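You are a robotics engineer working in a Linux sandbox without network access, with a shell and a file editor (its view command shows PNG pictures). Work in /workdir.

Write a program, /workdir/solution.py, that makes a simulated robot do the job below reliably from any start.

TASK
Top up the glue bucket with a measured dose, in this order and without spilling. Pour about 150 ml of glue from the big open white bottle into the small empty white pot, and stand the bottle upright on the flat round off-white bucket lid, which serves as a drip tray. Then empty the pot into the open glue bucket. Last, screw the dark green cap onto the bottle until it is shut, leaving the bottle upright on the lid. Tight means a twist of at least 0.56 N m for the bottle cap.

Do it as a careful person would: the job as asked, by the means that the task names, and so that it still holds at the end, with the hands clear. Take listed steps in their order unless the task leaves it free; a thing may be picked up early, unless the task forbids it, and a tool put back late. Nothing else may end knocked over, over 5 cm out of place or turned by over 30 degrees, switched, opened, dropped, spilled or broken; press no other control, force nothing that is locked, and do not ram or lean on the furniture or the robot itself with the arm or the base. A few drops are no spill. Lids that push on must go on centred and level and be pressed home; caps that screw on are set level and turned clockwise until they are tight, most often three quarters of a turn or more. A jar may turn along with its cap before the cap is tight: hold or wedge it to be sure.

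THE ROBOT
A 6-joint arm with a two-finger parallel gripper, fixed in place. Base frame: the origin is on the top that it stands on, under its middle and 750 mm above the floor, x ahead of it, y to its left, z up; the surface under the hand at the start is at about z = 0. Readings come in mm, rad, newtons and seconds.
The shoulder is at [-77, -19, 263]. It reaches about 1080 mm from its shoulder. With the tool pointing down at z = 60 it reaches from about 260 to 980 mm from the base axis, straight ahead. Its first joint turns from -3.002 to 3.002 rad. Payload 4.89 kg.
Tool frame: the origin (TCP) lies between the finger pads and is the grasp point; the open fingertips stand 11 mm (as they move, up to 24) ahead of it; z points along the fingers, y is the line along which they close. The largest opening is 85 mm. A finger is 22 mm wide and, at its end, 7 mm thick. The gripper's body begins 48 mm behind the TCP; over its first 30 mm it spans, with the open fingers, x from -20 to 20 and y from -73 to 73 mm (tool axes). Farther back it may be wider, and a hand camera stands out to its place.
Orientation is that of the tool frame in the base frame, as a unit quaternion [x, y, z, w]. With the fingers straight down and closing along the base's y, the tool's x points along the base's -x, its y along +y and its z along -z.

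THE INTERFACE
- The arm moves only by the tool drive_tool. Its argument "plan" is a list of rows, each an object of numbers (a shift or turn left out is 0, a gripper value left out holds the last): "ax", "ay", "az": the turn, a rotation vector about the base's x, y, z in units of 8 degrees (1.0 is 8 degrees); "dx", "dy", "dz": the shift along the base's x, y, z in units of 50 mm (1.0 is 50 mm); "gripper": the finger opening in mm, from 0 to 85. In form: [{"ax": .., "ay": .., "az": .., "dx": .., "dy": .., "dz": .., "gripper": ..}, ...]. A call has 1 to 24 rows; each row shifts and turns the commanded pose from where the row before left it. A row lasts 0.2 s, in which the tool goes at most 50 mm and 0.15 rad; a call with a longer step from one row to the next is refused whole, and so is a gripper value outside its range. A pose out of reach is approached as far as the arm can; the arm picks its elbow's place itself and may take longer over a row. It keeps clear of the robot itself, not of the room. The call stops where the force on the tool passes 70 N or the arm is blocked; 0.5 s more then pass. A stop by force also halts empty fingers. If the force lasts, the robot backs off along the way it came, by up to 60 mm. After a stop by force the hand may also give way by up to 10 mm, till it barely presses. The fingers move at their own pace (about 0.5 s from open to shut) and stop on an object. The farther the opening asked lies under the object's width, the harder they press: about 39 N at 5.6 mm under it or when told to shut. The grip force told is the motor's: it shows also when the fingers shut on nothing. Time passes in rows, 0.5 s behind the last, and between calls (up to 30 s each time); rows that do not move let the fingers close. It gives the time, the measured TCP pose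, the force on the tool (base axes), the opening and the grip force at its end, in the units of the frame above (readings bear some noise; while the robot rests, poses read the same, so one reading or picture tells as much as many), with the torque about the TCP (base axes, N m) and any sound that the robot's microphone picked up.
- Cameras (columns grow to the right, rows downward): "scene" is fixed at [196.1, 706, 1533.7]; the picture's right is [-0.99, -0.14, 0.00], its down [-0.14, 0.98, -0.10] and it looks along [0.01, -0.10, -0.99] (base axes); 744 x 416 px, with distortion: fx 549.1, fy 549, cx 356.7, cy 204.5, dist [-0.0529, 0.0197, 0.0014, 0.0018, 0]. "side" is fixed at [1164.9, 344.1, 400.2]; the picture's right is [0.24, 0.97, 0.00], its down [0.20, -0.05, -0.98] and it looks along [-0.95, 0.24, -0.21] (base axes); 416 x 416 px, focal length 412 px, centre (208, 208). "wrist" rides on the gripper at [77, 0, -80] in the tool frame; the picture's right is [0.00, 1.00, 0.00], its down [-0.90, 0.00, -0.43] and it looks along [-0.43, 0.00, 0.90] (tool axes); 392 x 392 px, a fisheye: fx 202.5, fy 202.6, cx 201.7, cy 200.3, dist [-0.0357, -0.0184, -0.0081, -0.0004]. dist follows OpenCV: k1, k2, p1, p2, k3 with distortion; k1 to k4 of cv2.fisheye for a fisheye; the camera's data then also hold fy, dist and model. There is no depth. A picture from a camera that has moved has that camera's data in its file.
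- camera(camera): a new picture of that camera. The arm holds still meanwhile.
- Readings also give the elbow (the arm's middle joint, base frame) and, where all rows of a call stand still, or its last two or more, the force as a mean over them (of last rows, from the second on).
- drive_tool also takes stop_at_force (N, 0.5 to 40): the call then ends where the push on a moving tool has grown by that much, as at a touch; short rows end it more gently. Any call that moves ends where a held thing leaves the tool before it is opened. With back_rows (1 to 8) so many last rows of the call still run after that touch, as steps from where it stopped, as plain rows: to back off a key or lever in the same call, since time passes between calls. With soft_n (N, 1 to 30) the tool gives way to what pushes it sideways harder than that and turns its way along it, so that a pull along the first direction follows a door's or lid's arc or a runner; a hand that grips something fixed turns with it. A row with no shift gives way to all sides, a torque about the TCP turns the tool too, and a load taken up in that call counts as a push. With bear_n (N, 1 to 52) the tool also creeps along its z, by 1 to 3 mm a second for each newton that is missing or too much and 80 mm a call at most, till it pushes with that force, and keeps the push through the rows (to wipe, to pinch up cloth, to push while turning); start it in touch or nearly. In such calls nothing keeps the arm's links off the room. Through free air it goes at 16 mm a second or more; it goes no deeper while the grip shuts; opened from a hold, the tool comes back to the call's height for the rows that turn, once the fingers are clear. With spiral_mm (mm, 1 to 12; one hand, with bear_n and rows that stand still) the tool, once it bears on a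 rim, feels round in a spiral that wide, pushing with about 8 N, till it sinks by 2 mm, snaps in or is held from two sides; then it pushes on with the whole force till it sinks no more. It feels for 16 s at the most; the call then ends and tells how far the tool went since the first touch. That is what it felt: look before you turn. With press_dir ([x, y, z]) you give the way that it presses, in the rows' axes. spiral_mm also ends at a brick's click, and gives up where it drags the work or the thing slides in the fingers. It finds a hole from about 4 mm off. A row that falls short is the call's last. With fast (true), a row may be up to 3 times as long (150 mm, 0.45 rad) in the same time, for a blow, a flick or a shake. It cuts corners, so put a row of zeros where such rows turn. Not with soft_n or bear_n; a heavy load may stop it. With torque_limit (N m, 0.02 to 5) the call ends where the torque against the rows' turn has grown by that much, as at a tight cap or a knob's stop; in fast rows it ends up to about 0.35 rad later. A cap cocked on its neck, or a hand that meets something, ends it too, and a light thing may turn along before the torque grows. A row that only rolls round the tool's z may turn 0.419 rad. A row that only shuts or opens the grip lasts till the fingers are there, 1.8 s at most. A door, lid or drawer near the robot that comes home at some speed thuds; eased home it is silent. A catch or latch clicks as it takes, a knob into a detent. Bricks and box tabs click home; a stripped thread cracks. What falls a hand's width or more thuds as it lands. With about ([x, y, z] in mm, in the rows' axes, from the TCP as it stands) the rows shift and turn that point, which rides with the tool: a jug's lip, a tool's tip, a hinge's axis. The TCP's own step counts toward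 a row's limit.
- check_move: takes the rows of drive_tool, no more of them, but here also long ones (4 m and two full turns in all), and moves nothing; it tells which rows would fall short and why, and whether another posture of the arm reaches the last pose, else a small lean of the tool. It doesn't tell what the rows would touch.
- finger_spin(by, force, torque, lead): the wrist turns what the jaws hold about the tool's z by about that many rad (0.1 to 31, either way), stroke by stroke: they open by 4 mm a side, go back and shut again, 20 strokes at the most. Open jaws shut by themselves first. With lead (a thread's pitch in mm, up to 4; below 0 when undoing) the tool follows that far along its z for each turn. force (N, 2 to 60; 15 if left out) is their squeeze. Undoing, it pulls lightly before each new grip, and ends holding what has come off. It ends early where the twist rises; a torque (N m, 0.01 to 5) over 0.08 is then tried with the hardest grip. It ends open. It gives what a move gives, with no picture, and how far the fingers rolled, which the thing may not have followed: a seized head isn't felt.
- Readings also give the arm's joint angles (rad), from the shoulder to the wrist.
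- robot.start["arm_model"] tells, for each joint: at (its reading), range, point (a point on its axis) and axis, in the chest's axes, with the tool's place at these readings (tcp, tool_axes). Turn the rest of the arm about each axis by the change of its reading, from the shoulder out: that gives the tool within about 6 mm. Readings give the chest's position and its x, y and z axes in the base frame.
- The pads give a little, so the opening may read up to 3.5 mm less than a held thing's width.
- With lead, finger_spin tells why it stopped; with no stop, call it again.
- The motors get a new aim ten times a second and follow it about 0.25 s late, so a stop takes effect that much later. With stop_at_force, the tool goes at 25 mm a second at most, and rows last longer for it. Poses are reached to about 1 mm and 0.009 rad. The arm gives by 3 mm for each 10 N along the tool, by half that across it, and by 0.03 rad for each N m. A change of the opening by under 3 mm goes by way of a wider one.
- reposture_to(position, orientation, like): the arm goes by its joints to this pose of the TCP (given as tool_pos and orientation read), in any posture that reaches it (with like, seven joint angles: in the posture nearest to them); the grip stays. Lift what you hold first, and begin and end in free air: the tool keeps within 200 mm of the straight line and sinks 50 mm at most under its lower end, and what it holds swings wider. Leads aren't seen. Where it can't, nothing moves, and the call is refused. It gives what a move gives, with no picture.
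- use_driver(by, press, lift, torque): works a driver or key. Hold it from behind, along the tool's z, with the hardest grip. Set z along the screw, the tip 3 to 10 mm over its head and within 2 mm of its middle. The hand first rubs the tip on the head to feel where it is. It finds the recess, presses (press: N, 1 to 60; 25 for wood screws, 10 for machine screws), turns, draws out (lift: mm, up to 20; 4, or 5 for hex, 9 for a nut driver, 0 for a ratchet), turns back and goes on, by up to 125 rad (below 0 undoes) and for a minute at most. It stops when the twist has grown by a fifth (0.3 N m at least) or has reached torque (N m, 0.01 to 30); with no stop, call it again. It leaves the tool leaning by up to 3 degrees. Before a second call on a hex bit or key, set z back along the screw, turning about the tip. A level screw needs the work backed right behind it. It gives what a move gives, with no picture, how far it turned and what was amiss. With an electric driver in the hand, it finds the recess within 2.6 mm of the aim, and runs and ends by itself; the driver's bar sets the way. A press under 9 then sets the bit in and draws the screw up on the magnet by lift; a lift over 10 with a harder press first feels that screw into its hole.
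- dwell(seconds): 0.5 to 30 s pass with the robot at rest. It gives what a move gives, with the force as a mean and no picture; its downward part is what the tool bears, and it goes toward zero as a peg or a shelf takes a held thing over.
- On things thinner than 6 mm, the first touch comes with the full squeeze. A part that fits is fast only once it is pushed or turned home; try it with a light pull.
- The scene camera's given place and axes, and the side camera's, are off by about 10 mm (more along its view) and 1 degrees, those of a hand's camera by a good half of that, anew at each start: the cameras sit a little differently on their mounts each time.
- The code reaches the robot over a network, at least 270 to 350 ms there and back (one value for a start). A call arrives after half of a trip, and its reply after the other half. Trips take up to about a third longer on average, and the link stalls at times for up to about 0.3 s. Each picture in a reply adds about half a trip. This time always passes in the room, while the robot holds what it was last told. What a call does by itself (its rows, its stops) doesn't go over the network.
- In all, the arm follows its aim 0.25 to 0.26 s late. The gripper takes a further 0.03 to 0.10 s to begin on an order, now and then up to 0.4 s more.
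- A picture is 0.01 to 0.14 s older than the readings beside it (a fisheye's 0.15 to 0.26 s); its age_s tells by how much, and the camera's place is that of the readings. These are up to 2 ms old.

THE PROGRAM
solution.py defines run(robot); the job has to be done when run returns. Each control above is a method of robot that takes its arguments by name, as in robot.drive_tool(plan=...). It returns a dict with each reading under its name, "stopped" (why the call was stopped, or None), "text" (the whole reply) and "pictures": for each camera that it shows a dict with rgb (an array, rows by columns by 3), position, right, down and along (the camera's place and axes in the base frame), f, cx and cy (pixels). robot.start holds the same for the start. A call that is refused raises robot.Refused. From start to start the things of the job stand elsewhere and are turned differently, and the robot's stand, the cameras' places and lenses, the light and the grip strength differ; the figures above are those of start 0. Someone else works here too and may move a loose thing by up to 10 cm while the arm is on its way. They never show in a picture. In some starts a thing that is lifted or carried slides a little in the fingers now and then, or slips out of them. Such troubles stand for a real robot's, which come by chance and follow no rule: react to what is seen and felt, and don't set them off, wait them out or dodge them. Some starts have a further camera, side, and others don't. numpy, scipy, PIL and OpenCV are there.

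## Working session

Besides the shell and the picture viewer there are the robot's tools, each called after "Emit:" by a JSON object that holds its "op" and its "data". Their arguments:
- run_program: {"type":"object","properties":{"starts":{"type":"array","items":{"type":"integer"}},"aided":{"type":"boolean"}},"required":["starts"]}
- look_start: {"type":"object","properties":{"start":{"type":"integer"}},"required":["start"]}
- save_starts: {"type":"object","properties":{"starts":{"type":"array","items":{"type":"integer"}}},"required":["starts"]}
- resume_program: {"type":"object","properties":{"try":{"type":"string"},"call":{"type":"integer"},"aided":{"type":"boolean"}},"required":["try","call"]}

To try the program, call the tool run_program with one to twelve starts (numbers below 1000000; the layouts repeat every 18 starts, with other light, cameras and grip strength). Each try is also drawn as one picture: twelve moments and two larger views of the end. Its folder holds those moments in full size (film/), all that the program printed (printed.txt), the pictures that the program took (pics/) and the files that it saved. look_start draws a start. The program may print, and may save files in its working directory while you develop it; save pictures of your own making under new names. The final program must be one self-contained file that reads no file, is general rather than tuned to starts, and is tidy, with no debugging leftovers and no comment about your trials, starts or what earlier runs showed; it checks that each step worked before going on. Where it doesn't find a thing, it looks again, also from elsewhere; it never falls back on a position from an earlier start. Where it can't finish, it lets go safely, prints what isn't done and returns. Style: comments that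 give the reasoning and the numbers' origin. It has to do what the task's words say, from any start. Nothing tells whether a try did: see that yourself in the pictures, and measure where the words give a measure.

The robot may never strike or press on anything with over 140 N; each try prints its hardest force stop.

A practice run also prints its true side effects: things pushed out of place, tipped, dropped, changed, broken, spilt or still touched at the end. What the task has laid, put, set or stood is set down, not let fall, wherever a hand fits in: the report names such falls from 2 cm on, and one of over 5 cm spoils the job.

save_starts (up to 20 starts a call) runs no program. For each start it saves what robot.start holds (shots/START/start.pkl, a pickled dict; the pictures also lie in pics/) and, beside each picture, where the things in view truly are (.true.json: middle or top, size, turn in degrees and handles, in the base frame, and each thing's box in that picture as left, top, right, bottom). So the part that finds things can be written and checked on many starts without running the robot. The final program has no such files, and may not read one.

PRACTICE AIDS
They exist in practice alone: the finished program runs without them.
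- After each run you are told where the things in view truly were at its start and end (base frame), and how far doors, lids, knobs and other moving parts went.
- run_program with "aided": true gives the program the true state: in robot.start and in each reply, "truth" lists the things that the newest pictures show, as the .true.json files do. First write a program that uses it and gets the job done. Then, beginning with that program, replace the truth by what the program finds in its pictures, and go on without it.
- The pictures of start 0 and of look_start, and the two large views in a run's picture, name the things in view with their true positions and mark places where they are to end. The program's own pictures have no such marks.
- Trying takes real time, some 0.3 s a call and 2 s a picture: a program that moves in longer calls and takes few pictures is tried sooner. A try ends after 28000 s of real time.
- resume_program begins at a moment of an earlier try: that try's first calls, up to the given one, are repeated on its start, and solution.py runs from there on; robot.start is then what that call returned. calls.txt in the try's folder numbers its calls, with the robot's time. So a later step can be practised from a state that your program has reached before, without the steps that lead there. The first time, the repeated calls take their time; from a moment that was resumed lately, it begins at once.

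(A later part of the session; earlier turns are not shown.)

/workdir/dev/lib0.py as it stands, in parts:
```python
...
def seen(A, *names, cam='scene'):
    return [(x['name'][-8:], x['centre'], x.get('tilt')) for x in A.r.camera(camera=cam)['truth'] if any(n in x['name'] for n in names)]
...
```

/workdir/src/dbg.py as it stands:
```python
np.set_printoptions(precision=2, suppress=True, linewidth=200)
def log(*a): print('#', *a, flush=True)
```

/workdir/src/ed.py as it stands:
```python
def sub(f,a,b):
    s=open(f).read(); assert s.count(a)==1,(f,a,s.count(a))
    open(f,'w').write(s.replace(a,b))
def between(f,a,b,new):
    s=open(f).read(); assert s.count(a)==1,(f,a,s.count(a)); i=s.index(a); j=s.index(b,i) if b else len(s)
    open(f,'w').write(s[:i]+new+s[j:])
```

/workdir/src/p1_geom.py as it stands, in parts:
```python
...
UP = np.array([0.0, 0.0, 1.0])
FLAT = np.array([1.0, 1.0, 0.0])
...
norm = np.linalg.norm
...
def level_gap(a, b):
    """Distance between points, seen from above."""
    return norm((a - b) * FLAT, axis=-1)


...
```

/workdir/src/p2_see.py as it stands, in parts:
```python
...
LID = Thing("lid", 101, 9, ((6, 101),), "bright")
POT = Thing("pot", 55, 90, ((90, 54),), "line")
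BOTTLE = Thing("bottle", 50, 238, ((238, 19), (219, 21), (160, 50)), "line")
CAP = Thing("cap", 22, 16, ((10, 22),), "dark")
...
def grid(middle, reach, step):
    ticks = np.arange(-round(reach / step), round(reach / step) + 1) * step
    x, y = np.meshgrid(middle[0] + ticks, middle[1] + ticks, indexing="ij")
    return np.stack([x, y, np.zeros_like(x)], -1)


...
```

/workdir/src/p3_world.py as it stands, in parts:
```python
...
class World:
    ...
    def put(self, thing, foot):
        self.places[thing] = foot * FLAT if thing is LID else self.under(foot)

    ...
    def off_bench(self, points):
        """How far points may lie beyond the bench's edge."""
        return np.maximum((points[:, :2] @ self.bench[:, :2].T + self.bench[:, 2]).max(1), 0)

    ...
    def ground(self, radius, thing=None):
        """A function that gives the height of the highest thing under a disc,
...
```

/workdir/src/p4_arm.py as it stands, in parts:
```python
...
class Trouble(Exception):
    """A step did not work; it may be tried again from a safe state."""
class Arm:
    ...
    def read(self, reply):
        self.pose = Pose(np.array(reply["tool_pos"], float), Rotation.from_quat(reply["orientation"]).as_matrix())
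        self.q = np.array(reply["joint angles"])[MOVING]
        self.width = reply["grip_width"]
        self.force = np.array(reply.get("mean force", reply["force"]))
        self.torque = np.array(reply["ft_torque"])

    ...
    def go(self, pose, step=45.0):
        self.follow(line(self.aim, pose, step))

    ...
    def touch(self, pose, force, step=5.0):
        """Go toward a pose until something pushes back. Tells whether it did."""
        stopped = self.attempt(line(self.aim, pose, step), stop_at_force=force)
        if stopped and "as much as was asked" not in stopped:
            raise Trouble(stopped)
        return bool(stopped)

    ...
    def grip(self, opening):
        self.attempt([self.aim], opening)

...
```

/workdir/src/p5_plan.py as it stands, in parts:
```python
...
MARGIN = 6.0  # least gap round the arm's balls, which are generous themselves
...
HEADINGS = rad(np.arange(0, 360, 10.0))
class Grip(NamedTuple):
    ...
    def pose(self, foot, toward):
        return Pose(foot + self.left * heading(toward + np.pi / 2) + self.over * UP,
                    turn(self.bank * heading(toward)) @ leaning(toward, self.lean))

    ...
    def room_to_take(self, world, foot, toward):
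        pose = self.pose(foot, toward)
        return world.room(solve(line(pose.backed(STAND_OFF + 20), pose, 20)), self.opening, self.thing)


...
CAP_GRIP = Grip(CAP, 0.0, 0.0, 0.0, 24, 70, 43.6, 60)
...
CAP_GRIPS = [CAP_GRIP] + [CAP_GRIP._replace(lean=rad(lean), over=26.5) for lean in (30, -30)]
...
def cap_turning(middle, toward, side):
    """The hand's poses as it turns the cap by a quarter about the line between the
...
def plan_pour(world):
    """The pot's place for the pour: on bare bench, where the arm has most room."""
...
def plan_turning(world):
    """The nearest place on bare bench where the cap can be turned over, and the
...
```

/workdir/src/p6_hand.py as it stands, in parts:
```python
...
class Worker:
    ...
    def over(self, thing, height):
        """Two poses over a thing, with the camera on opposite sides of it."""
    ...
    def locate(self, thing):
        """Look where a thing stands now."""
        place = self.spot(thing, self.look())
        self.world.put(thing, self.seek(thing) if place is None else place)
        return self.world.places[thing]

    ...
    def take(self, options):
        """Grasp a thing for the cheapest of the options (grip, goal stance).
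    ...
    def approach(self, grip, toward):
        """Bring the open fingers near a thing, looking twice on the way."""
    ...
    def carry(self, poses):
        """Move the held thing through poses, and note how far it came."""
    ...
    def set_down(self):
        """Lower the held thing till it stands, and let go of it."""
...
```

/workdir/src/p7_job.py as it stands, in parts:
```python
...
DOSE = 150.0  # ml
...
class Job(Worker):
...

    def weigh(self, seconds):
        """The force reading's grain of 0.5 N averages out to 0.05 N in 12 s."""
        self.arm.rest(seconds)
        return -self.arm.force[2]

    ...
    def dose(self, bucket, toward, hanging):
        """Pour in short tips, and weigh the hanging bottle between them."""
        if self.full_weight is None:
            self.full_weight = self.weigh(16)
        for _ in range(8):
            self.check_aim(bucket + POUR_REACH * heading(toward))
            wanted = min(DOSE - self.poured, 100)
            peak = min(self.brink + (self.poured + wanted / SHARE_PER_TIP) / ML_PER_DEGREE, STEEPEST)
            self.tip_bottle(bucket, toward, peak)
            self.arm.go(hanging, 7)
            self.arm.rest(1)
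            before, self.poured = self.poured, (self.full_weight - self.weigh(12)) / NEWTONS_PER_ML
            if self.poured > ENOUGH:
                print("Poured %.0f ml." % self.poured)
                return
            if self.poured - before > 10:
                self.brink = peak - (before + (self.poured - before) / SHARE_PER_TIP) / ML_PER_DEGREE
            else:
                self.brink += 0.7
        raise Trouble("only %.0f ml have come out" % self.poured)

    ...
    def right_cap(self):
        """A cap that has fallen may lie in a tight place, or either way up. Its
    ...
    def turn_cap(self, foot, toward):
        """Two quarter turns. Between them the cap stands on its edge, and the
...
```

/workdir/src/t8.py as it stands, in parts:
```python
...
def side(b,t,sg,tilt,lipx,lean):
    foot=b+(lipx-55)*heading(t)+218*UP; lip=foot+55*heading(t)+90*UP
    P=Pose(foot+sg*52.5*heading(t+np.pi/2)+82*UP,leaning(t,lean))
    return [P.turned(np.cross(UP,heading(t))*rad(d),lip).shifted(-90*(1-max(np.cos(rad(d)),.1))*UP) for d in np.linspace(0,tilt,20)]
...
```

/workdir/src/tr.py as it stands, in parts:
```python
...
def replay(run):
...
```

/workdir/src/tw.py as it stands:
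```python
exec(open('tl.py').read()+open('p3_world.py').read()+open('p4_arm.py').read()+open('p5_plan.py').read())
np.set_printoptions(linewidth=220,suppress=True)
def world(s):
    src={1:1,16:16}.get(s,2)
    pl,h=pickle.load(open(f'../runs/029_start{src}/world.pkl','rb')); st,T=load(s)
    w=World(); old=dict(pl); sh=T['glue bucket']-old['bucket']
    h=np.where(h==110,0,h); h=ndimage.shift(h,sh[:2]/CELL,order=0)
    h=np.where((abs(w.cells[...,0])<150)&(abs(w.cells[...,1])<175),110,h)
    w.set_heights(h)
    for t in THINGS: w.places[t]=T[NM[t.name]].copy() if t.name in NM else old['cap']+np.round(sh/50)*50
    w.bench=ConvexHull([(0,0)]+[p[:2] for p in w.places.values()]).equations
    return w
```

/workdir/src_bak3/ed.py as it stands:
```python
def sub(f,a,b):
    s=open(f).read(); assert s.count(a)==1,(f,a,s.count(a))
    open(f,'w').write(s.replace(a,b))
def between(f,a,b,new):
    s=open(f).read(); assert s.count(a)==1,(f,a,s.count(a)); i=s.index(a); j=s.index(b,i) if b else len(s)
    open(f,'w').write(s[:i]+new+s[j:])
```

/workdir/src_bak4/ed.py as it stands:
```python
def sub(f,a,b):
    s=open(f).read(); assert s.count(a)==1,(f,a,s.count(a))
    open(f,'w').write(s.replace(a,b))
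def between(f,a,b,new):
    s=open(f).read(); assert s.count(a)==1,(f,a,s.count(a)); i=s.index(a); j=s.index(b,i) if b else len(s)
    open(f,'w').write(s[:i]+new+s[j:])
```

```bash
cd /workdir/src; cat > /tmp/e4.py <<'EOF'
from ed import *
between('p5_plan.py','    spots = grid(here, 300, 30)','    if world.ground(60, CAP)','''    spots = grid(here, 450, 30).reshape(-1, 3)
    spots = spots[(world.ground(75, CAP)(spots) == 0) & (world.off_bench(spots) == 0)]
    options = [(spot, need) for need in (20, 10) for spot in spots[level_gap(spots, here).argsort()]]
''')
between('p7_job.py','    def right_cap(self):','    def turn_cap(','''    def right_cap(self):
        """A cap that has fallen may lie in a tight place, or either way up."""
        world = self.world
        self.locate(CAP)
        for _ in range(6):
            room, toward = max((CAP_GRIP.room_to_take(world, world.places[CAP], t), t) for t in HEADINGS)
            if room > MARGIN and self.cap_lies_top_up(toward):
                return
            spot, toward = plan_turning(world)
            if level_gap(spot, world.places[CAP]) > 0:
                self.carry(self.take([(grip, (spot, None)) for grip in CAP_GRIPS])[1])
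                self.set_down()
            else:
                print("Turning the cap over.")
                self.approach(CAP_GRIP, toward)
                self.turn_cap(world.places[CAP], toward)
        raise Trouble("the cap doesn't come to lie top up")

    def cap_lies_top_up(self, toward):
        """The cap's hollow is felt more surely than it is seen."""
        arm = self.arm
        self.approach(CAP_GRIP, toward)
        foot, above = self.world.places[CAP], arm.aim
        arm.grip(0)
        top_up = arm.touch(CAP_GRIP.pose(foot + CAP.height / 2 * UP, toward), 3, 3)
        arm.go(above)
        arm.grip(CAP_GRIP.opening)
        return top_up

''')
EOF
PYTHONPATH=. python /tmp/e4.py; cat > t21.py <<'EOF'
exec(open('tw.py').read())
for s in range(18):
    w=world(s); S=plan_pour(w); w.places[POT]=S; w.put(BOTTLE,w.places[LID]); t0=time.time()
    c0=w.places[CAP].copy(); out=[]
    for k in (0,.3,.6):
        w.places[CAP]=(c0+k*(w.places[LID]-c0)*max(0,1-125/level_gap(c0,w.places[LID]))/.6)*FLAT
        try: sp,t=plan_turning(w); out.append(round(level_gap(sp,w.places[CAP])))
        except Trouble as e: out.append('NONE')
    print(s,out,'%.1f'%(time.time()-t0))
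EOF
python t21.py
```

```text
0 ['NONE', 'NONE', 'NONE'] 11.8
1 [0, 0, 85] 0.5
2 [120, 'NONE', 'NONE'] 10.9
3 [120, 'NONE', 'NONE'] 11.1
4 [120, 'NONE', 'NONE'] 4.8
5 [120, 124, 120] 0.2
6 [120, 'NONE', 'NONE'] 14.1
7 [120, 127, 180] 8.8
8 [120, 'NONE', 'NONE'] 5.7
9 [120, 'NONE', 'NONE'] 10.1
10 [120, 108, 180] 5.4
11 [120, 'NONE', 'NONE'] 6.4
12 [120, 108, 180] 8.1
13 [120, 67, 180] 3.2
14 [120, 362, 350] 4.0
15 [120, 'NONE', 'NONE'] 5.9
16 [0, 0, 85] 0.4
17 [454, 391, 306] 17.4
```

```bash
cd /workdir/src; cat > t22.py <<'EOF'
exec(open('tr.py').read())
import sys
for r in sys.argv[1:]:
    k=replay(r); w=k.world
    S=plan_pour(w); w.places[POT]=S; w.put(BOTTLE,w.places[LID])
    print(r,{t.name:p[:2].round() for t,p in w.places.items()})
    for y in range(420,901,30):
        row=''
        for x in range(-150,661,30):
            s=np.array([x,y,0.]); off=w.off_bench(s[None])[0]
            if w.ground(70,CAP)(s[None])[0]>0: row+='  # '; continue
            if off>90: row+='  . '; continue
            room=max(min(CAP_GRIP.room(w,cap_turning(s+10*UP,t,-1)),CAP_GRIP.room_to_take(w,s,t)) for t in HEADINGS[::2])
            row+='%3d%s'%(max(room,-9),' ' if off==0 else '*')
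        print('%4d'%y,row)
EOF
python t22.py 046_start17 046_start2
```

```text
046_start17 {'lid': array([250., 620.]), 'bucket': array([268., 322.]), 'bottle': array([250., 620.]), 'pot': array([ 72., 540.]), 'cap': array([ -1., 829.])}
 420   .   .   0* -9*  #   #  -9   #   #   #   #   #   #   #   #   #   #   #   #   #   #   #   #   #   #   #   .   . 
 450   .   .  -9* -9* -6*  #   #   #   #   #   #   #   #   #   #   #   #   #   #   #   #   #   #   #   #   #   .   . 
 480   .   .  -9* -9*  #   #   #   #   #   #   #   #   #   #   #   #   #   #   #   #   #   #   #   #   #   #   #   . 
 510   .   .  -3* -9*  #   #   #   #   #   #   #   #   #   #   #   #   #   #   #   #   #   #   #   #   #   #   #   . 
 540   .   .  18* -9*  #   #   #   #   #   #   #   #   #   #   #   #   #   #   #   #   #   #   #   #   #   #   #   . 
 570   .   .  11* -5*  #   #   #   #   #   #   #   #   #   #   #   #   #   #   #  -9* -9*  .   #   #   #   #   .   . 
 600   .   .  15*  0*  #   #   #   #   #   #   #   #   #   #   #   #   #   #   #  -9* -9* -9*  .   .   .   .   .   . 
 630   .   .  21* 14* -5*  #   #   #   #   #   #   #   #   #   #   #   #   #   #   #  -9* -9*  .   .   .   .   .   . 
 660   .   .  21* 21* 16* -2  -9   #   #   #   #   #   #   #   #   #   #   #   #  -9* -9* -9* -9*  .   .   .   .   . 
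 690   .   .  21* 21* 11* -3  -9  -9  -9   #   #   #   #   #   #   #   #   #   #  -9  -9* -6* -1*  .   .   .   .   . 
 720   .   .  21*  9* 10* -1  -9  -9  -9   #   #   #   #   #   #   #   #   #  -9  -9  -4*  8*  1*  .   .   .   .   . 
 750   .   .  21* 21*  4* -9  -9  -9  -9  -9   #   #   #   #   #   #   #   #  -9   3  -3  -9*  2* -9*  .   .   .   . 
 780   .   .  21* 21* 13* -9  -9  -9  -9  -9  -9  -9   #   #   #   #  -9  -9  -9   1   6  -9* -9* -9*  .   .   .   . 
 810   .   .  20* 14*  7*  0  -5  -9  -9  -9  -9  -9  -9  -9  -9  -9  -9  -9  -9  -9  -9  -9* -9* -9* -9*  .   .   . 
 840   .   .  21*  8* -3* -9* -9* -9* -9  -9  -9  -9  -9  -9  -9  -9  -9  -9  -9  -9  -9  -9  -9* -9* -9*  .   .   . 
 870   .   .  -9* -9* -9* -9* -9* -9* -9* -6*  1*  2* -2* -9* -9* -9* -9* -9* -9* -9* -9* -9* -9* -9* -9* -9*  .   . 
 900   .   .  -9* -9* -9* -9* -9* -9* -9* -9* -9* -9* -9* -9* -9* -9* -9* -9* -9* -9* -9* -9* -9* -9* -9* -9*  .   . 
046_start2 {'lid': array([280., 619.]), 'bucket': array([269., 320.]), 'bottle': array([280., 619.]), 'pot': array([ 73., 538.]), 'cap': array([  1., 828.])}
 420   .   .   .  -4* -9* -9* -9   #   #   #   #   #   #   #   #   #   #   #   #   #   #   #   #   #   #   #   .   . 
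 450   .   .   .  -6* -7*  #   #   #   #   #   #   #   #   #   #   #   #   #   #   #   #   #   #   #   #   #   .   . 
 480   .   .   .  -9*  #   #   #   #   #   #   #   #   #   #   #   #   #   #   #   #   #   #   #   #   #   #   #   . 
 510   .   .   .  -9*  #   #   #   #   #   #   #   #   #   #   #   #   #   #   #   #   #   #   #   #   #   #   #   . 
 540   .   .   .  -9*  #   #   #   #   #   #   #   #   #   #   #   #   #   #   #   #   .   #   #   #   #   #   #   . 
 570   .   .   .  -3*  #   #   #   #   #   #   #   #   #   #   #   #   #   #   #   #   .   .   #   #   #   #   .   . 
 600   .   .   .   5*  #   #   #   #   #   #   #   #   #   #   #   #   #   #   #   #   #   .   .   .   .   .   .   . 
 630   .   .   .  21* 13*  #   #   #   #   #   #   #   #   #   #   #   #   #   #   #   #   .   .   .   .   .   .   . 
 660   .   .   .  21* 21*  6* -9   #   #   #   #   #   #   #   #   #   #   #   #   #   .   .   .   .   .   .   .   . 
 690   .   .   .  21* 21* 14* -3  -9  -9  -9   #   #   #   #   #   #   #   #   #   #   .   .   .   .   .   .   .   . 
 720   .   .   .  21* 12* 16*  5  -9  -9  -9   #   #   #   #   #   #   #   #   #  -9* -9*  .   .   .   .   .   .   . 
 750   .   .   .  21*  6* -9* -9  -9  -9  -9  -9   #   #   #   #   #   #   #   #  -9* -3*  .   .   .   .   .   .   . 
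 780   .   .   .  21* 14* -9* -9  -9  -9  -9  -9  -9  -9   #   #   #   #  -9  -9* -9* -9*  .   .   .   .   .   .   . 
 810   .   .   .  21* 12*  4*  0  -5  -9  -9  -9  -9  -9  -9  -9  -9  -9  -9  -9* -9* -9*  .   .   .   .   .   .   . 
 840   .   .   .  21* 12* -1* -9* -9  -9  -9  -9  -9  -9  -9  -9  -9  -9  -9* -9* -9* -9* -9*  .   .   .   .   .   . 
 870   .   .   .  -9* -9* -9* -9* -9* -9* -9  -9  -4   2* -2* -9* -9* -9* -9* -9* -9* -9* -9*  .   .   .   .   .   . 
 900   .   .   .  -9* -9* -9* -9* -9* -9* -9* -9* -9* -9* -9* -9* -9* -9* -9* -9* -9* -9* -9*  .   .   .   .   .   . 
```

```bash
cd /workdir/src; cat > /tmp/e5.py <<'EOF'
from ed import *
between('p5_plan.py','    spots = spots[(world.ground(75, CAP)','    if world.ground(60, CAP)','''    # The bench may end right behind the things, but not within a hand's width beside them.
    on_bench = world.off_bench(spots) <= 70 * (norm(spots, axis=1) < norm(world.places[LID]) + LID.radius)
    spots = spots[on_bench & (world.ground(70, CAP)(spots) == 0)]
    options = [(spot, 12) for spot in spots[level_gap(spots, here).argsort()]]
''')
EOF
PYTHONPATH=. python /tmp/e5.py; python t21.py
```

```text
0 [67, 108, 150] 1.6
1 [0, 0, 85] 0.6
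2 [108, 108, 182] 4.3
3 [108, 108, 182] 4.3
4 [108, 108, 182] 3.1
5 [67, 108, 120] 1.1
6 [108, 108, 182] 3.9
7 [85, 108, 180] 4.3
8 [108, 108, 182] 5.0
9 [108, 108, 182] 3.3
10 [67, 95, 180] 4.9
11 [108, 108, 182] 4.0
12 [67, 95, 180] 5.4
13 [30, 60, 153] 4.1
14 [42, 95, 134] 1.2
15 [108, 108, 182] 4.1
16 [0, 0, 67] 0.4
17 [134, 127, 182] 4.9
```

```bash
cd /workdir; for f in runs/0[34]*_start*/printed.txt; do if grep -q "TIP" $f; then echo "== $f"; grep -E "TIP|Poured|rest (12|16|5) " $f | cut -c1-110; fi; done | tail -120
```

```text
== runs/036_start2/printed.txt
# 148 rest 16 [  0.04   0.02 -11.42] [ 0.    0.03 -0.01] 36.3
# TIP peak 89.37 brink 84.90 poured 0.0
# 180 rest 12 [ -0.05   0.04 -10.44] [0.02 0.01 0.02] 36.3
# TIP peak 91.51 brink 86.14 poured 72.4
# 212 rest 12 [-0.02  0.   -9.18] [ 0.03 -0.01 -0.01] 36.3
Poured 165 ml.
# 269 rest 5 [ 0.07 -0.05 -0.31] [-0.01  0.   -0.05] 7.1
# 275 rest 5 [ 0.12 -0.03 -0.38] [ 0.01 -0.02  0.01] 7.1
== runs/036_start5/printed.txt
# 122 rest 16 [ -0.02   0.01 -11.51] [0.03 0.06 0.01] 37.3
# TIP peak 89.37 brink 84.90 poured 0.0
# 154 rest 12 [  0.06  -0.05 -10.17] [ 0.01 -0.02  0.01] 37.0
# TIP peak 89.75 brink 84.95 poured 99.0
# 186 rest 12 [ 0.04 -0.02 -9.26] [ 0.03 -0.04 -0.02] 36.3
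Poured 166 ml.
# 249 rest 5 [ 0.04  0.03 -0.46] [ 0.   -0.02  0.01] 6.2
# 254 rest 5 [ 0.01  0.07 -0.39] [0.03 0.   0.01] 6.2
# 260 rest 5 [-0.08  0.1  -0.26] [ 0.01  0.03 -0.02] 6.2
== runs/044_start11/printed.txt
# 132 rest 16 [ -0.07  -0.02 -11.49] [ 0.02  0.   -0.01] 37.3
# TIP peak 89.37 brink 84.90 poured 0.0
# 165 rest 12 [  0.03  -0.04 -10.17] [0.02 0.   0.  ] 36.7
# TIP peak 89.63 brink 85.01 poured 97.5
# 197 rest 12 [-0.01 -0.07 -9.36] [0.   0.03 0.02] 36.5
Poured 157 ml.
# 264 rest 5 [-0.09 -0.12 -0.35] [ 0.01 -0.02  0.  ] 9.2
# 270 rest 5 [-0.03 -0.13 -0.29] [ 0.02  0.01 -0.01] 8.8
== runs/044_start8/printed.txt
# 130 rest 16 [  0.04  -0.02 -11.4 ] [ 0.04  0.06 -0.03] 37.0
# TIP peak 89.37 brink 84.90 poured 0.0
# 162 rest 12 [ -0.01  -0.02 -10.1 ] [ 0.02 -0.01  0.01] 36.4
# TIP peak 89.73 brink 85.08 poured 96.0
# 195 rest 12 [-0.06 -0.09 -9.4 ] [-0.01  0.   -0.01] 36.4
Poured 148 ml.
# 293 rest 5 [-0.03  0.07 -0.37] [-0.01 -0.02  0.01] 6.1
# 299 rest 5 [ 0.03  0.02 -0.19] [ 0.01 -0.06 -0.02] 6.1
== runs/046_start14/printed.txt
# 124 rest 16 [  0.05  -0.01 -11.52] [0.04 0.05 0.02] 37.1
# TIP peak 89.37 brink 84.90 poured 0.0
# 156 rest 12 [  0.     0.02 -10.31] [-0.03  0.    0.  ] 36.9
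# TIP peak 90.17 brink 85.38 poured 89.4
# 189 rest 12 [ 0.06 -0.02 -9.36] [-0.01  0.04  0.01] 36.3
Poured 160 ml.
# 259 rest 5 [ 0.04  0.03 -0.31] [ 0.04  0.01 -0.01] 8.5
# 265 rest 5 [ 0.09  0.   -0.27] [-0.01 -0.01  0.02] 8.5
== runs/046_start15/printed.txt
# 122 rest 16 [ -0.01   0.08 -11.47] [ 0.   -0.01 -0.01] 37.3
# TIP peak 89.37 brink 84.90 poured 0.0
# 154 rest 12 [  0.06   0.04 -10.04] [-0.01  0.04 -0.01] 36.4
# TIP peak 89.09 brink 84.65 poured 105.6
# 186 rest 12 [-0.05  0.   -9.24] [ 0.01 -0.02  0.  ] 36.4
Poured 165 ml.
# 252 rest 5 [ 0.01  0.1  -0.34] [ 0.04 -0.01  0.  ] 8.8
# 257 rest 5 [ 0.06  0.13 -0.28] [ 0.03 -0.02 -0.01] 8.5
== runs/046_start17/printed.txt
# 160 rest 16 [ -0.05   0.01 -11.39] [ 0.02  0.05 -0.02] 37.5
# TIP peak 89.37 brink 84.90 poured 0.0
# 193 rest 12 [  0.07  -0.03 -10.01] [0.04 0.04 0.01] 37.5
# TIP peak 89.33 brink 84.81 poured 101.9
# 225 rest 12 [ 0.03 -0.01 -9.39] [ 0.04  0.   -0.02] 37.5
Poured 148 ml.
# 327 rest 5 [ 0.12 -0.01 -0.21] [ 0.03 -0.06 -0.02] 7.7
# 332 rest 5 [-0.08  0.03 -0.26] [ 0.   -0.03  0.02] 7.7
== runs/046_start2/printed.txt
# 122 rest 16 [  0.04   0.04 -11.4 ] [ 0.06 -0.01  0.02] 36.8
# TIP peak 89.37 brink 84.90 poured 0.0
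# 154 rest 12 [  0.05  -0.05 -10.05] [ 0.01 -0.01 -0.02] 36.6
# TIP peak 89.48 brink 84.91 poured 99.7
# 187 rest 12 [ 0.05 -0.04 -9.44] [0.01 0.   0.04] 36.6
Poured 145 ml.
# 305 rest 5 [-0.11  0.03 -0.37] [ 0.   -0.02  0.  ] 6.8
# 311 rest 5 [-0.04  0.04 -0.4 ] [0.02 0.01 0.  ] 6.8
```

```bash
cd /workdir; ls . dev src | head -150; grep -ril "silicate\|1380\|1\.38" --include=*.py --include=*.txt --include=*.md . 2>/dev/null | head -20; cat shots/0/pics/*.true.json | head -80
```

```text
.:
dev
pics
runs
shots
solution.py
src
src_bak1
src_bak2
src_bak3
src_bak4
start0
zoom.py

dev:
e1.py
e10.py
e11.py
e12.py
e13.py
e14.py
e15.py
e2.py
e3.py
e4.py
e5.py
e6.py
e7.py
e8.py
e9.py
lib0.py
mont.py
ortho.py
sum.sh
t.py
vol.py

src:
b.sh
dbg.py
e_1.py
e_2.py
e_3.py
ed.py
head.py
lvl.py
lvl2.py
p1_geom.py
p2_see.py
p3_world.py
p4_arm.py
p5_plan.py
p6_hand.py
p7_job.py
t1.py
t10.py
t11.py
t12.py
t13.py
t14.py
t15.py
t16.py
t17.py
t18.py
t19.py
t2.py
t20.py
t21.py
t22.py
t3.py
t4.py
t5.py
t6.py
t7.py
t8.py
t9.py
tl.py
tr.py
tw.py
x1.py
x2.py
x3.py
x4.py
x5.py
x6.py
x7.py
xd.py
xe.py
xf.py
./src/p7_job.py
./src_bak1/p7_job.py
./solution.py
./src_bak4/p7_job.py
./src_bak3/p7_job.py
./src_bak2/p7_job.py
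./runs/039_start20/solution.py
./runs/046_start2/solution.py
./runs/046_start2/printed.txt
./runs/037_start2/solution.py
./runs/035_start5/solution.py
./runs/032_start16/solution.py
./runs/016_start2/printed.txt
./runs/042_start16/solution.py
./runs/046_start14/solution.py
./runs/038_start20/solution.py
./runs/035_start0/solution.py
./runs/044_start11/solution.py
./runs/044_start11/printed.txt
./runs/030_start16/solution.py
{"time_s": 0.0, "things": [{"name": "glue refill bottle", "centre": [284.0, 853.0, 119.0], "size": [100.0, 100.0, 238.0], "yaw": 54.0, "tilt": 0, "foot_top_z": [0.0, 238.0], "box": [294, 288, 337, 332]}, {"name": "glue pot", "centre": [618.0, 678.0, 45.0], "size": [110.0, 107.0, 90.0], "yaw": -1.0, "tilt": 0, "foot_top_z": [0.0, 90.0], "box": [181, 203, 226, 245]}, {"name": "bucket lid", "centre": [288.0, 659.0, 5.0], "size": [202.0, 202.0, 9.0], "yaw": -175.0, "tilt": 0, "foot_top_z": [0.0, 9.0], "box": [291, 200, 364, 272]}, {"name": "glue bucket", "centre": [319.0, 323.0, 95.0], "size": [185.0, 182.0, 190.0], "yaw": -172.0, "tilt": 0, "foot_top_z": [0.0, 190.0], "box": [293, 61, 370, 144]}]}{"time_s": 0.0, "things": [{"name": "glue refill bottle", "centre": [284.0, 853.0, 119.0], "size": [100.0, 100.0, 238.0], "yaw": 54.0, "tilt": 0, "foot_top_z": [0.0, 238.0], "box": [295, 185, 340, 285]}, {"name": "glue pot", "centre": [618.0, 678.0, 45.0], "size": [110.0, 107.0, 90.0], "yaw": -1.0, "tilt": 0, "foot_top_z": [0.0, 90.0], "box": [289, 298, 359, 379]}, {"name": "bucket lid", "centre": [288.0, 659.0, 5.0], "size": [202.0, 202.0, 9.0], "yaw": -175.0, "tilt": 0, "foot_top_z": [0.0, 9.0], "box": [202, 268, 286, 304]}, {"name": "glue bucket", "centre": [319.0, 323.0, 95.0], "size": [185.0, 182.0, 190.0], "yaw": -172.0, "tilt": 0, "foot_top_z": [0.0, 190.0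], "box": [44, 211, 145, 325]}]}{"time_s": 0.0, "things": [{"name": "glue refill bottle", "centre": [284.0, 853.0, 119.0], "size": [100.0, 100.0, 238.0], "yaw": 54.0, "tilt": 0, "foot_top_z": [0.0, 238.0], "box": [288, 237, 334, 291]}, {"name": "glue pot", "centre": [618.0, 678.0, 45.0], "size": [110.0, 107.0, 90.0], "yaw": -1.0, "tilt": 0, "foot_top_z": [0.0, 90.0], "box": [240, 294, 267, 322]}, {"name": "bucket lid", "centre": [288.0, 659.0, 5.0], "size": [202.0, 202.0, 9.0], "yaw": -175.0, "tilt": 0, "foot_top_z": [0.0, 9.0], "box": [234, 231, 281, 273]}, {"name": "glue bucket", "centre": [319.0, 323.0, 95.0], "size": [185.0, 182.0, 190.0], "yaw": -172.0, "tilt": 0, "foot_top_z": [0.0, 190.0], "box": [135, 243, 199, 312]}]}
```

```bash
cd /workdir; cat src/lvl.py; echo ------; cat src/lvl2.py; echo -----; cat dev/vol.py; ls -la runs/046_start15; cat runs/046_start15/calls.txt | sed -n 1,5p
```

```text
exec(open('tl.py').read())
import sys
def level(f, place):
    v=View(loadpic(f)); p,_=search([v],POT,place,30,2.); fit=fit_ring(v,POT,p); p=fit.place
    rgb=v.rgb; blue=np.float32((rgb[...,2]-rgb[...,0])/(rgb.sum(-1)+30)); dark=rgb.max(-1)<60
    sp=heading(np.arange(120)*2*np.pi/120); best=[]
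    for z in np.arange(-4,40,0.25):
        for r in np.arange(38,52,0.2):
            P=p+z*UP
            uv1,s1=v.pixels((P+sp*(r-1.2))[None]); uv2,s2=v.pixels((P+sp*(r+1.2))[None])
            # visible through the mouth
            Q=P+sp*r; t=(90-z)/(v.place[2]-z); vis=(norm((Q+(v.place-Q)*t-p)[:,:2],axis=1)<50)&s1[0]&s2[0]
            a=cv2.remap(blue,uv1,None,1)[0]-cv2.remap(blue,uv2,None,1)[0]
            best.append((a[vis].mean() if vis.sum()>30 else -1,z,r,vis.sum()))
    b=max(best); return 'rim r %.1f | score %.3f z %.2f r %.1f n %d'%(fit.radius,*b)
if __name__=='__main__':
  for f in ('110','128','130','133','165'): print(16,f,level(f'../runs/030_start16/pics/{f}_wrist.png',np.array([785,333,0.])))
  for f in ('092','113','116','149'): print(0,f,level(f'../runs/030_start0/pics/{f}_wrist.png',np.array([122,542,3.])*[1,1,0]))
------
exec(open('tl.py').read())
sp=heading(np.arange(180)*2*np.pi/180)
for run,fs in (('033',('140','156','173','153','169','185')),('034',('177','193','209','190','206','221'))):
    for f in fs:
        v=View(loadpic(f'../runs/{run}_start16/pics/{f}_wrist.png'))
        p,_=search([v],POT,np.array([785,333,0.]),20,1.5); fit=fit_ring(v,POT,p); p=fit.place
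        rgb=v.rgb; blue=np.float32((rgb[...,2]-rgb[...,0])/(rgb.sum(-1)+30)); g=np.float32(np.log(rgb.sum(-1)+30))
        z=25 if run=='033' else 2; best=None
        rs=np.arange(36,52,.1)
        for dx in np.arange(-3,3.1,.5):
          for dy in np.arange(-3,3.1,.5):
            uv,s=v.pixels(p+[dx,dy,z]+sp[:,None]*rs[:,None])
            prof=cv2.remap(blue if run=='033' else g,uv,None,cv2.INTER_CUBIC).mean(0)
            resp=-ndimage.gaussian_filter1d(prof,5,order=1) if run=='033' else ndimage.gaussian_filter1d(prof,8,order=2)
            k=resp[25:-25].argmax()+25
            if best is None or resp[k]>best[0]: best=(resp[k],rs[k],dx,dy)
        print(run,f,'h %.1f rim %.2f'%(v.place[2],fit.radius),'r at z=%d: %.1f'%(z,best[1]),best[2:])
-----
import numpy as np
# inner profile guess
z=np.arange(2.5,238,1.); r=np.interp(z,[0,162,213,238],[48.5,48.5,18.5,18])
def vol(th):
    th=np.radians(th); h=238*np.cos(th)-18*np.sin(th)
    d=np.clip((h-z*np.cos(th))/np.sin(th)/r,-1,1)
    a=r*r*(np.arcsin(d)+d*np.sqrt(1-d*d)+np.pi/2)
    return a.sum()/1000,(a*z).sum()/a.sum()
for t in range(60,92,2): print(t,np.round(vol(t)))
total 1616
drwxr-xr-x  4 agent agent    4096 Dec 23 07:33 .
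drwxr-xr-x 83 agent agent    4096 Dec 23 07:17 ..
-rw-r--r--  1 agent agent    4256 Jan  1  1970 calls.txt
drwxr-xr-x  2 agent agent    4096 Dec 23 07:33 film
-rw-r--r--  1 agent agent 1528665 Jan  1  1970 film.png
drwxr-xr-x  2 agent agent    4096 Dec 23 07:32 pics
-rw-r--r--  1 agent agent   22222 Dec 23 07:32 printed.txt
-rw-r--r--  1 agent agent   72666 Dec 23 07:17 solution.py
1 3.5 s drive_tool
2 3.7 s camera
3 7.3 s drive_tool
4 7.6 s camera
5 11.1 s drive_tool
```

```bash
cd /workdir/src; python ../dev/vol.py | tail -6; python lvl2.py; grep -E "TIP|Poured|rest" ../runs/033_start16/printed.txt | head
```

```text
80 [804.  83.]
82 [714.  84.]
84 [622.  85.]
86 [531.  87.]
88 [442.  89.]
90 [356.  92.]
033 140 h 204.4 rim 54.54 r at z=25: 45.3 (np.float64(-0.5), np.float64(1.5))
033 156 h 203.6 rim 53.86 r at z=25: 45.0 (np.float64(-0.5), np.float64(0.5))
033 173 h 206.6 rim 53.98 r at z=25: 44.9 (np.float64(0.5), np.float64(-0.5))
033 153 h 279.8 rim 53.86 r at z=25: 45.1 (np.float64(0.0), np.float64(1.5))
033 169 h 281.8 rim 53.89 r at z=25: 44.9 (np.float64(-1.0), np.float64(0.0))
033 185 h 280.2 rim 53.89 r at z=25: 44.8 (np.float64(0.5), np.float64(-0.5))
034 177 h 202.5 rim 54.46 r at z=2: 42.0 (np.float64(-0.5), np.float64(2.5))
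034 193 h 205.4 rim 53.90 r at z=2: 41.6 (np.float64(-1.0), np.float64(0.0))
034 209 h 205.4 rim 53.96 r at z=2: 41.6 (np.float64(0.5), np.float64(-1.0))
034 190 h 279.4 rim 53.94 r at z=2: 41.7 (np.float64(-0.5), np.float64(2.0))
034 206 h 281.0 rim 53.92 r at z=2: 41.4 (np.float64(-1.5), np.float64(0.0))
034 221 h 280.3 rim 53.87 r at z=2: 41.4 (np.float64(0.5), np.float64(-1.0))
```

```bash
cd /workdir/runs; grep -hE "TIP|Poured|rest|weig" 030_start16/printed.txt 032_start16/printed.txt | head -20; head -5 033_start16/printed.txt; ls 033_start16/pics | head -40; grep -n "NEWTONS_PER_ML =" 030_start16/solution.py 032_start16/solution.py 035_start0/solution.py
```

```text
# pot weight 2.2 [-0.07  0.11  0.  ]
136_wrist.json
136_wrist.png
140_wrist.json
140_wrist.png
143_wrist.json
143_wrist.png
147_wrist.json
147_wrist.png
150_wrist.json
150_wrist.png
153_wrist.json
153_wrist.png
156_wrist.json
156_wrist.png
160_wrist.json
160_wrist.png
163_wrist.json
163_wrist.png
166_wrist.json
166_wrist.png
169_wrist.json
169_wrist.png
173_wrist.json
173_wrist.png
176_wrist.json
176_wrist.png
179_wrist.json
179_wrist.png
182_wrist.json
182_wrist.png
185_wrist.json
185_wrist.png
030_start16/solution.py:1007:NEWTONS_PER_ML = 0.01354  # sodium silicate glue, by the label: 1.38 g/ml
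032_start16/solution.py:1007:NEWTONS_PER_ML = 0.01354  # sodium silicate glue, by the label: 1.38 g/ml
035_start0/solution.py:1007:NEWTONS_PER_ML = 0.01354  # sodium silicate glue, by the label: 1.38 g/ml
```

```bash
cd /workdir/src; cat > /tmp/e6.py <<'EOF'
from ed import *
sub('p7_job.py','''    def weigh(self, seconds):
        """The force reading's grain of 0.5 N averages out to 0.05 N in 12 s."""''','''    def weigh(self, seconds=30):
        """The force reading's grain of 0.5 N averages out to 0.03 N, or 2 ml, in 30 s."""''')
sub('p7_job.py','self.full_weight = self.weigh(16)','self.full_weight = self.weigh()')
sub('p7_job.py','''            wanted = min(DOSE - self.poured, 100)
''','''            wanted = min(0.9 * (DOSE - self.poured), 100)  # rather short: none can be taken back
''')
sub('p7_job.py','(self.full_weight - self.weigh(12))','(self.full_weight - self.weigh())')
s=open('head.py').read()
s='''"""Top up the glue bucket with a dose of 150 ml, and shut the bottle.

1. The wrist camera finds the five round things of the job by their outlines,
   calibrates the cameras on them and maps the clutter between them.
2. The pot is fetched to the bucket's side. The bottle, held by its neck, is
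   tipped over the bucket's rim into the pot, and weighed between the tips.
3. The bottle is stood on the lid, and the pot is emptied into the bucket.
4. The cap is hooked over the neck, screwed shut and tightened by torque.

Each step checks its result. After trouble the held thing is set down, things
are looked for again, and the step begins anew.

Lengths are in mm, forces in N and angles in rad unless a name or a comment
says otherwise. A thing's place, or foot, is the middle of its underside.
"""
'''+s.replace("\nnp.set_printoptions(precision=2, suppress=True, linewidth=200)\n","")
open('head.py','w').write(s.rstrip()+'\n')
open('dbg.py','w').write("np.set_printoptions(precision=2, suppress=True, linewidth=200)\ndef log(*a): print('#', *a, flush=True)\n")
open('b.sh','w').write('''cd /workdir/src; (for f in head.py p1_geom.py p2_see.py p3_world.py p4_arm.py p5_plan.py p6_hand.py; do cat $f; printf '\\n\\n'; done; cat p7_job.py; if [ $# -gt 0 ]; then for f in dbg.py "$@"; do printf '\\n\\n'; cat $f; done; fi) > ../solution.py; python -c "exec(open('../solution.py').read())"\n''')
EOF
PYTHONPATH=. python /tmp/e6.py; bash b.sh; tail -5 ../solution.py; head -32 ../solution.py; python -m pyflakes ../solution.py 2>&1 | head; bash b.sh xd.py
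```

```text
        else:
            print("Not done: %s." % "; ".join(what for what, _ in steps[number:]))
            return
    job.arm.attempt(line(job.arm.aim, job.arm.aim.backed(60)), 85)
    print("Done.")
"""Top up the glue bucket with a dose of 150 ml, and shut the bottle.

1. The wrist camera finds the five round things of the job by their outlines,
   calibrates the cameras on them and maps the clutter between them.
2. The pot is fetched to the bucket's side. The bottle, held by its neck, is
   tipped over the bucket's rim into the pot, and weighed between the tips.
3. The bottle is stood on the lid, and the pot is emptied into the bucket.
4. The cap is hooked over the neck, screwed shut and tightened by torque.

Each step checks its result. After trouble the held thing is set down, things
are looked for again, and the step begins anew.

Lengths are in mm, forces in N and angles in rad unless a name or a comment
says otherwise. A thing's place, or foot, is the middle of its underside.
"""
from itertools import product
from typing import NamedTuple

import cv2
import numpy as np
from scipy import ndimage, optimize, sparse
from scipy.sparse.csgraph import dijkstra
from scipy.spatial import ConvexHull
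from scipy.spatial.transform import Rotation


# ---------------------------------------------------------------- geometry

UP = np.array([0.0, 0.0, 1.0])
FLAT = np.array([1.0, 1.0, 0.0])
rad = np.radians
norm = np.linalg.norm
python3.13: No module named pyflakes
```

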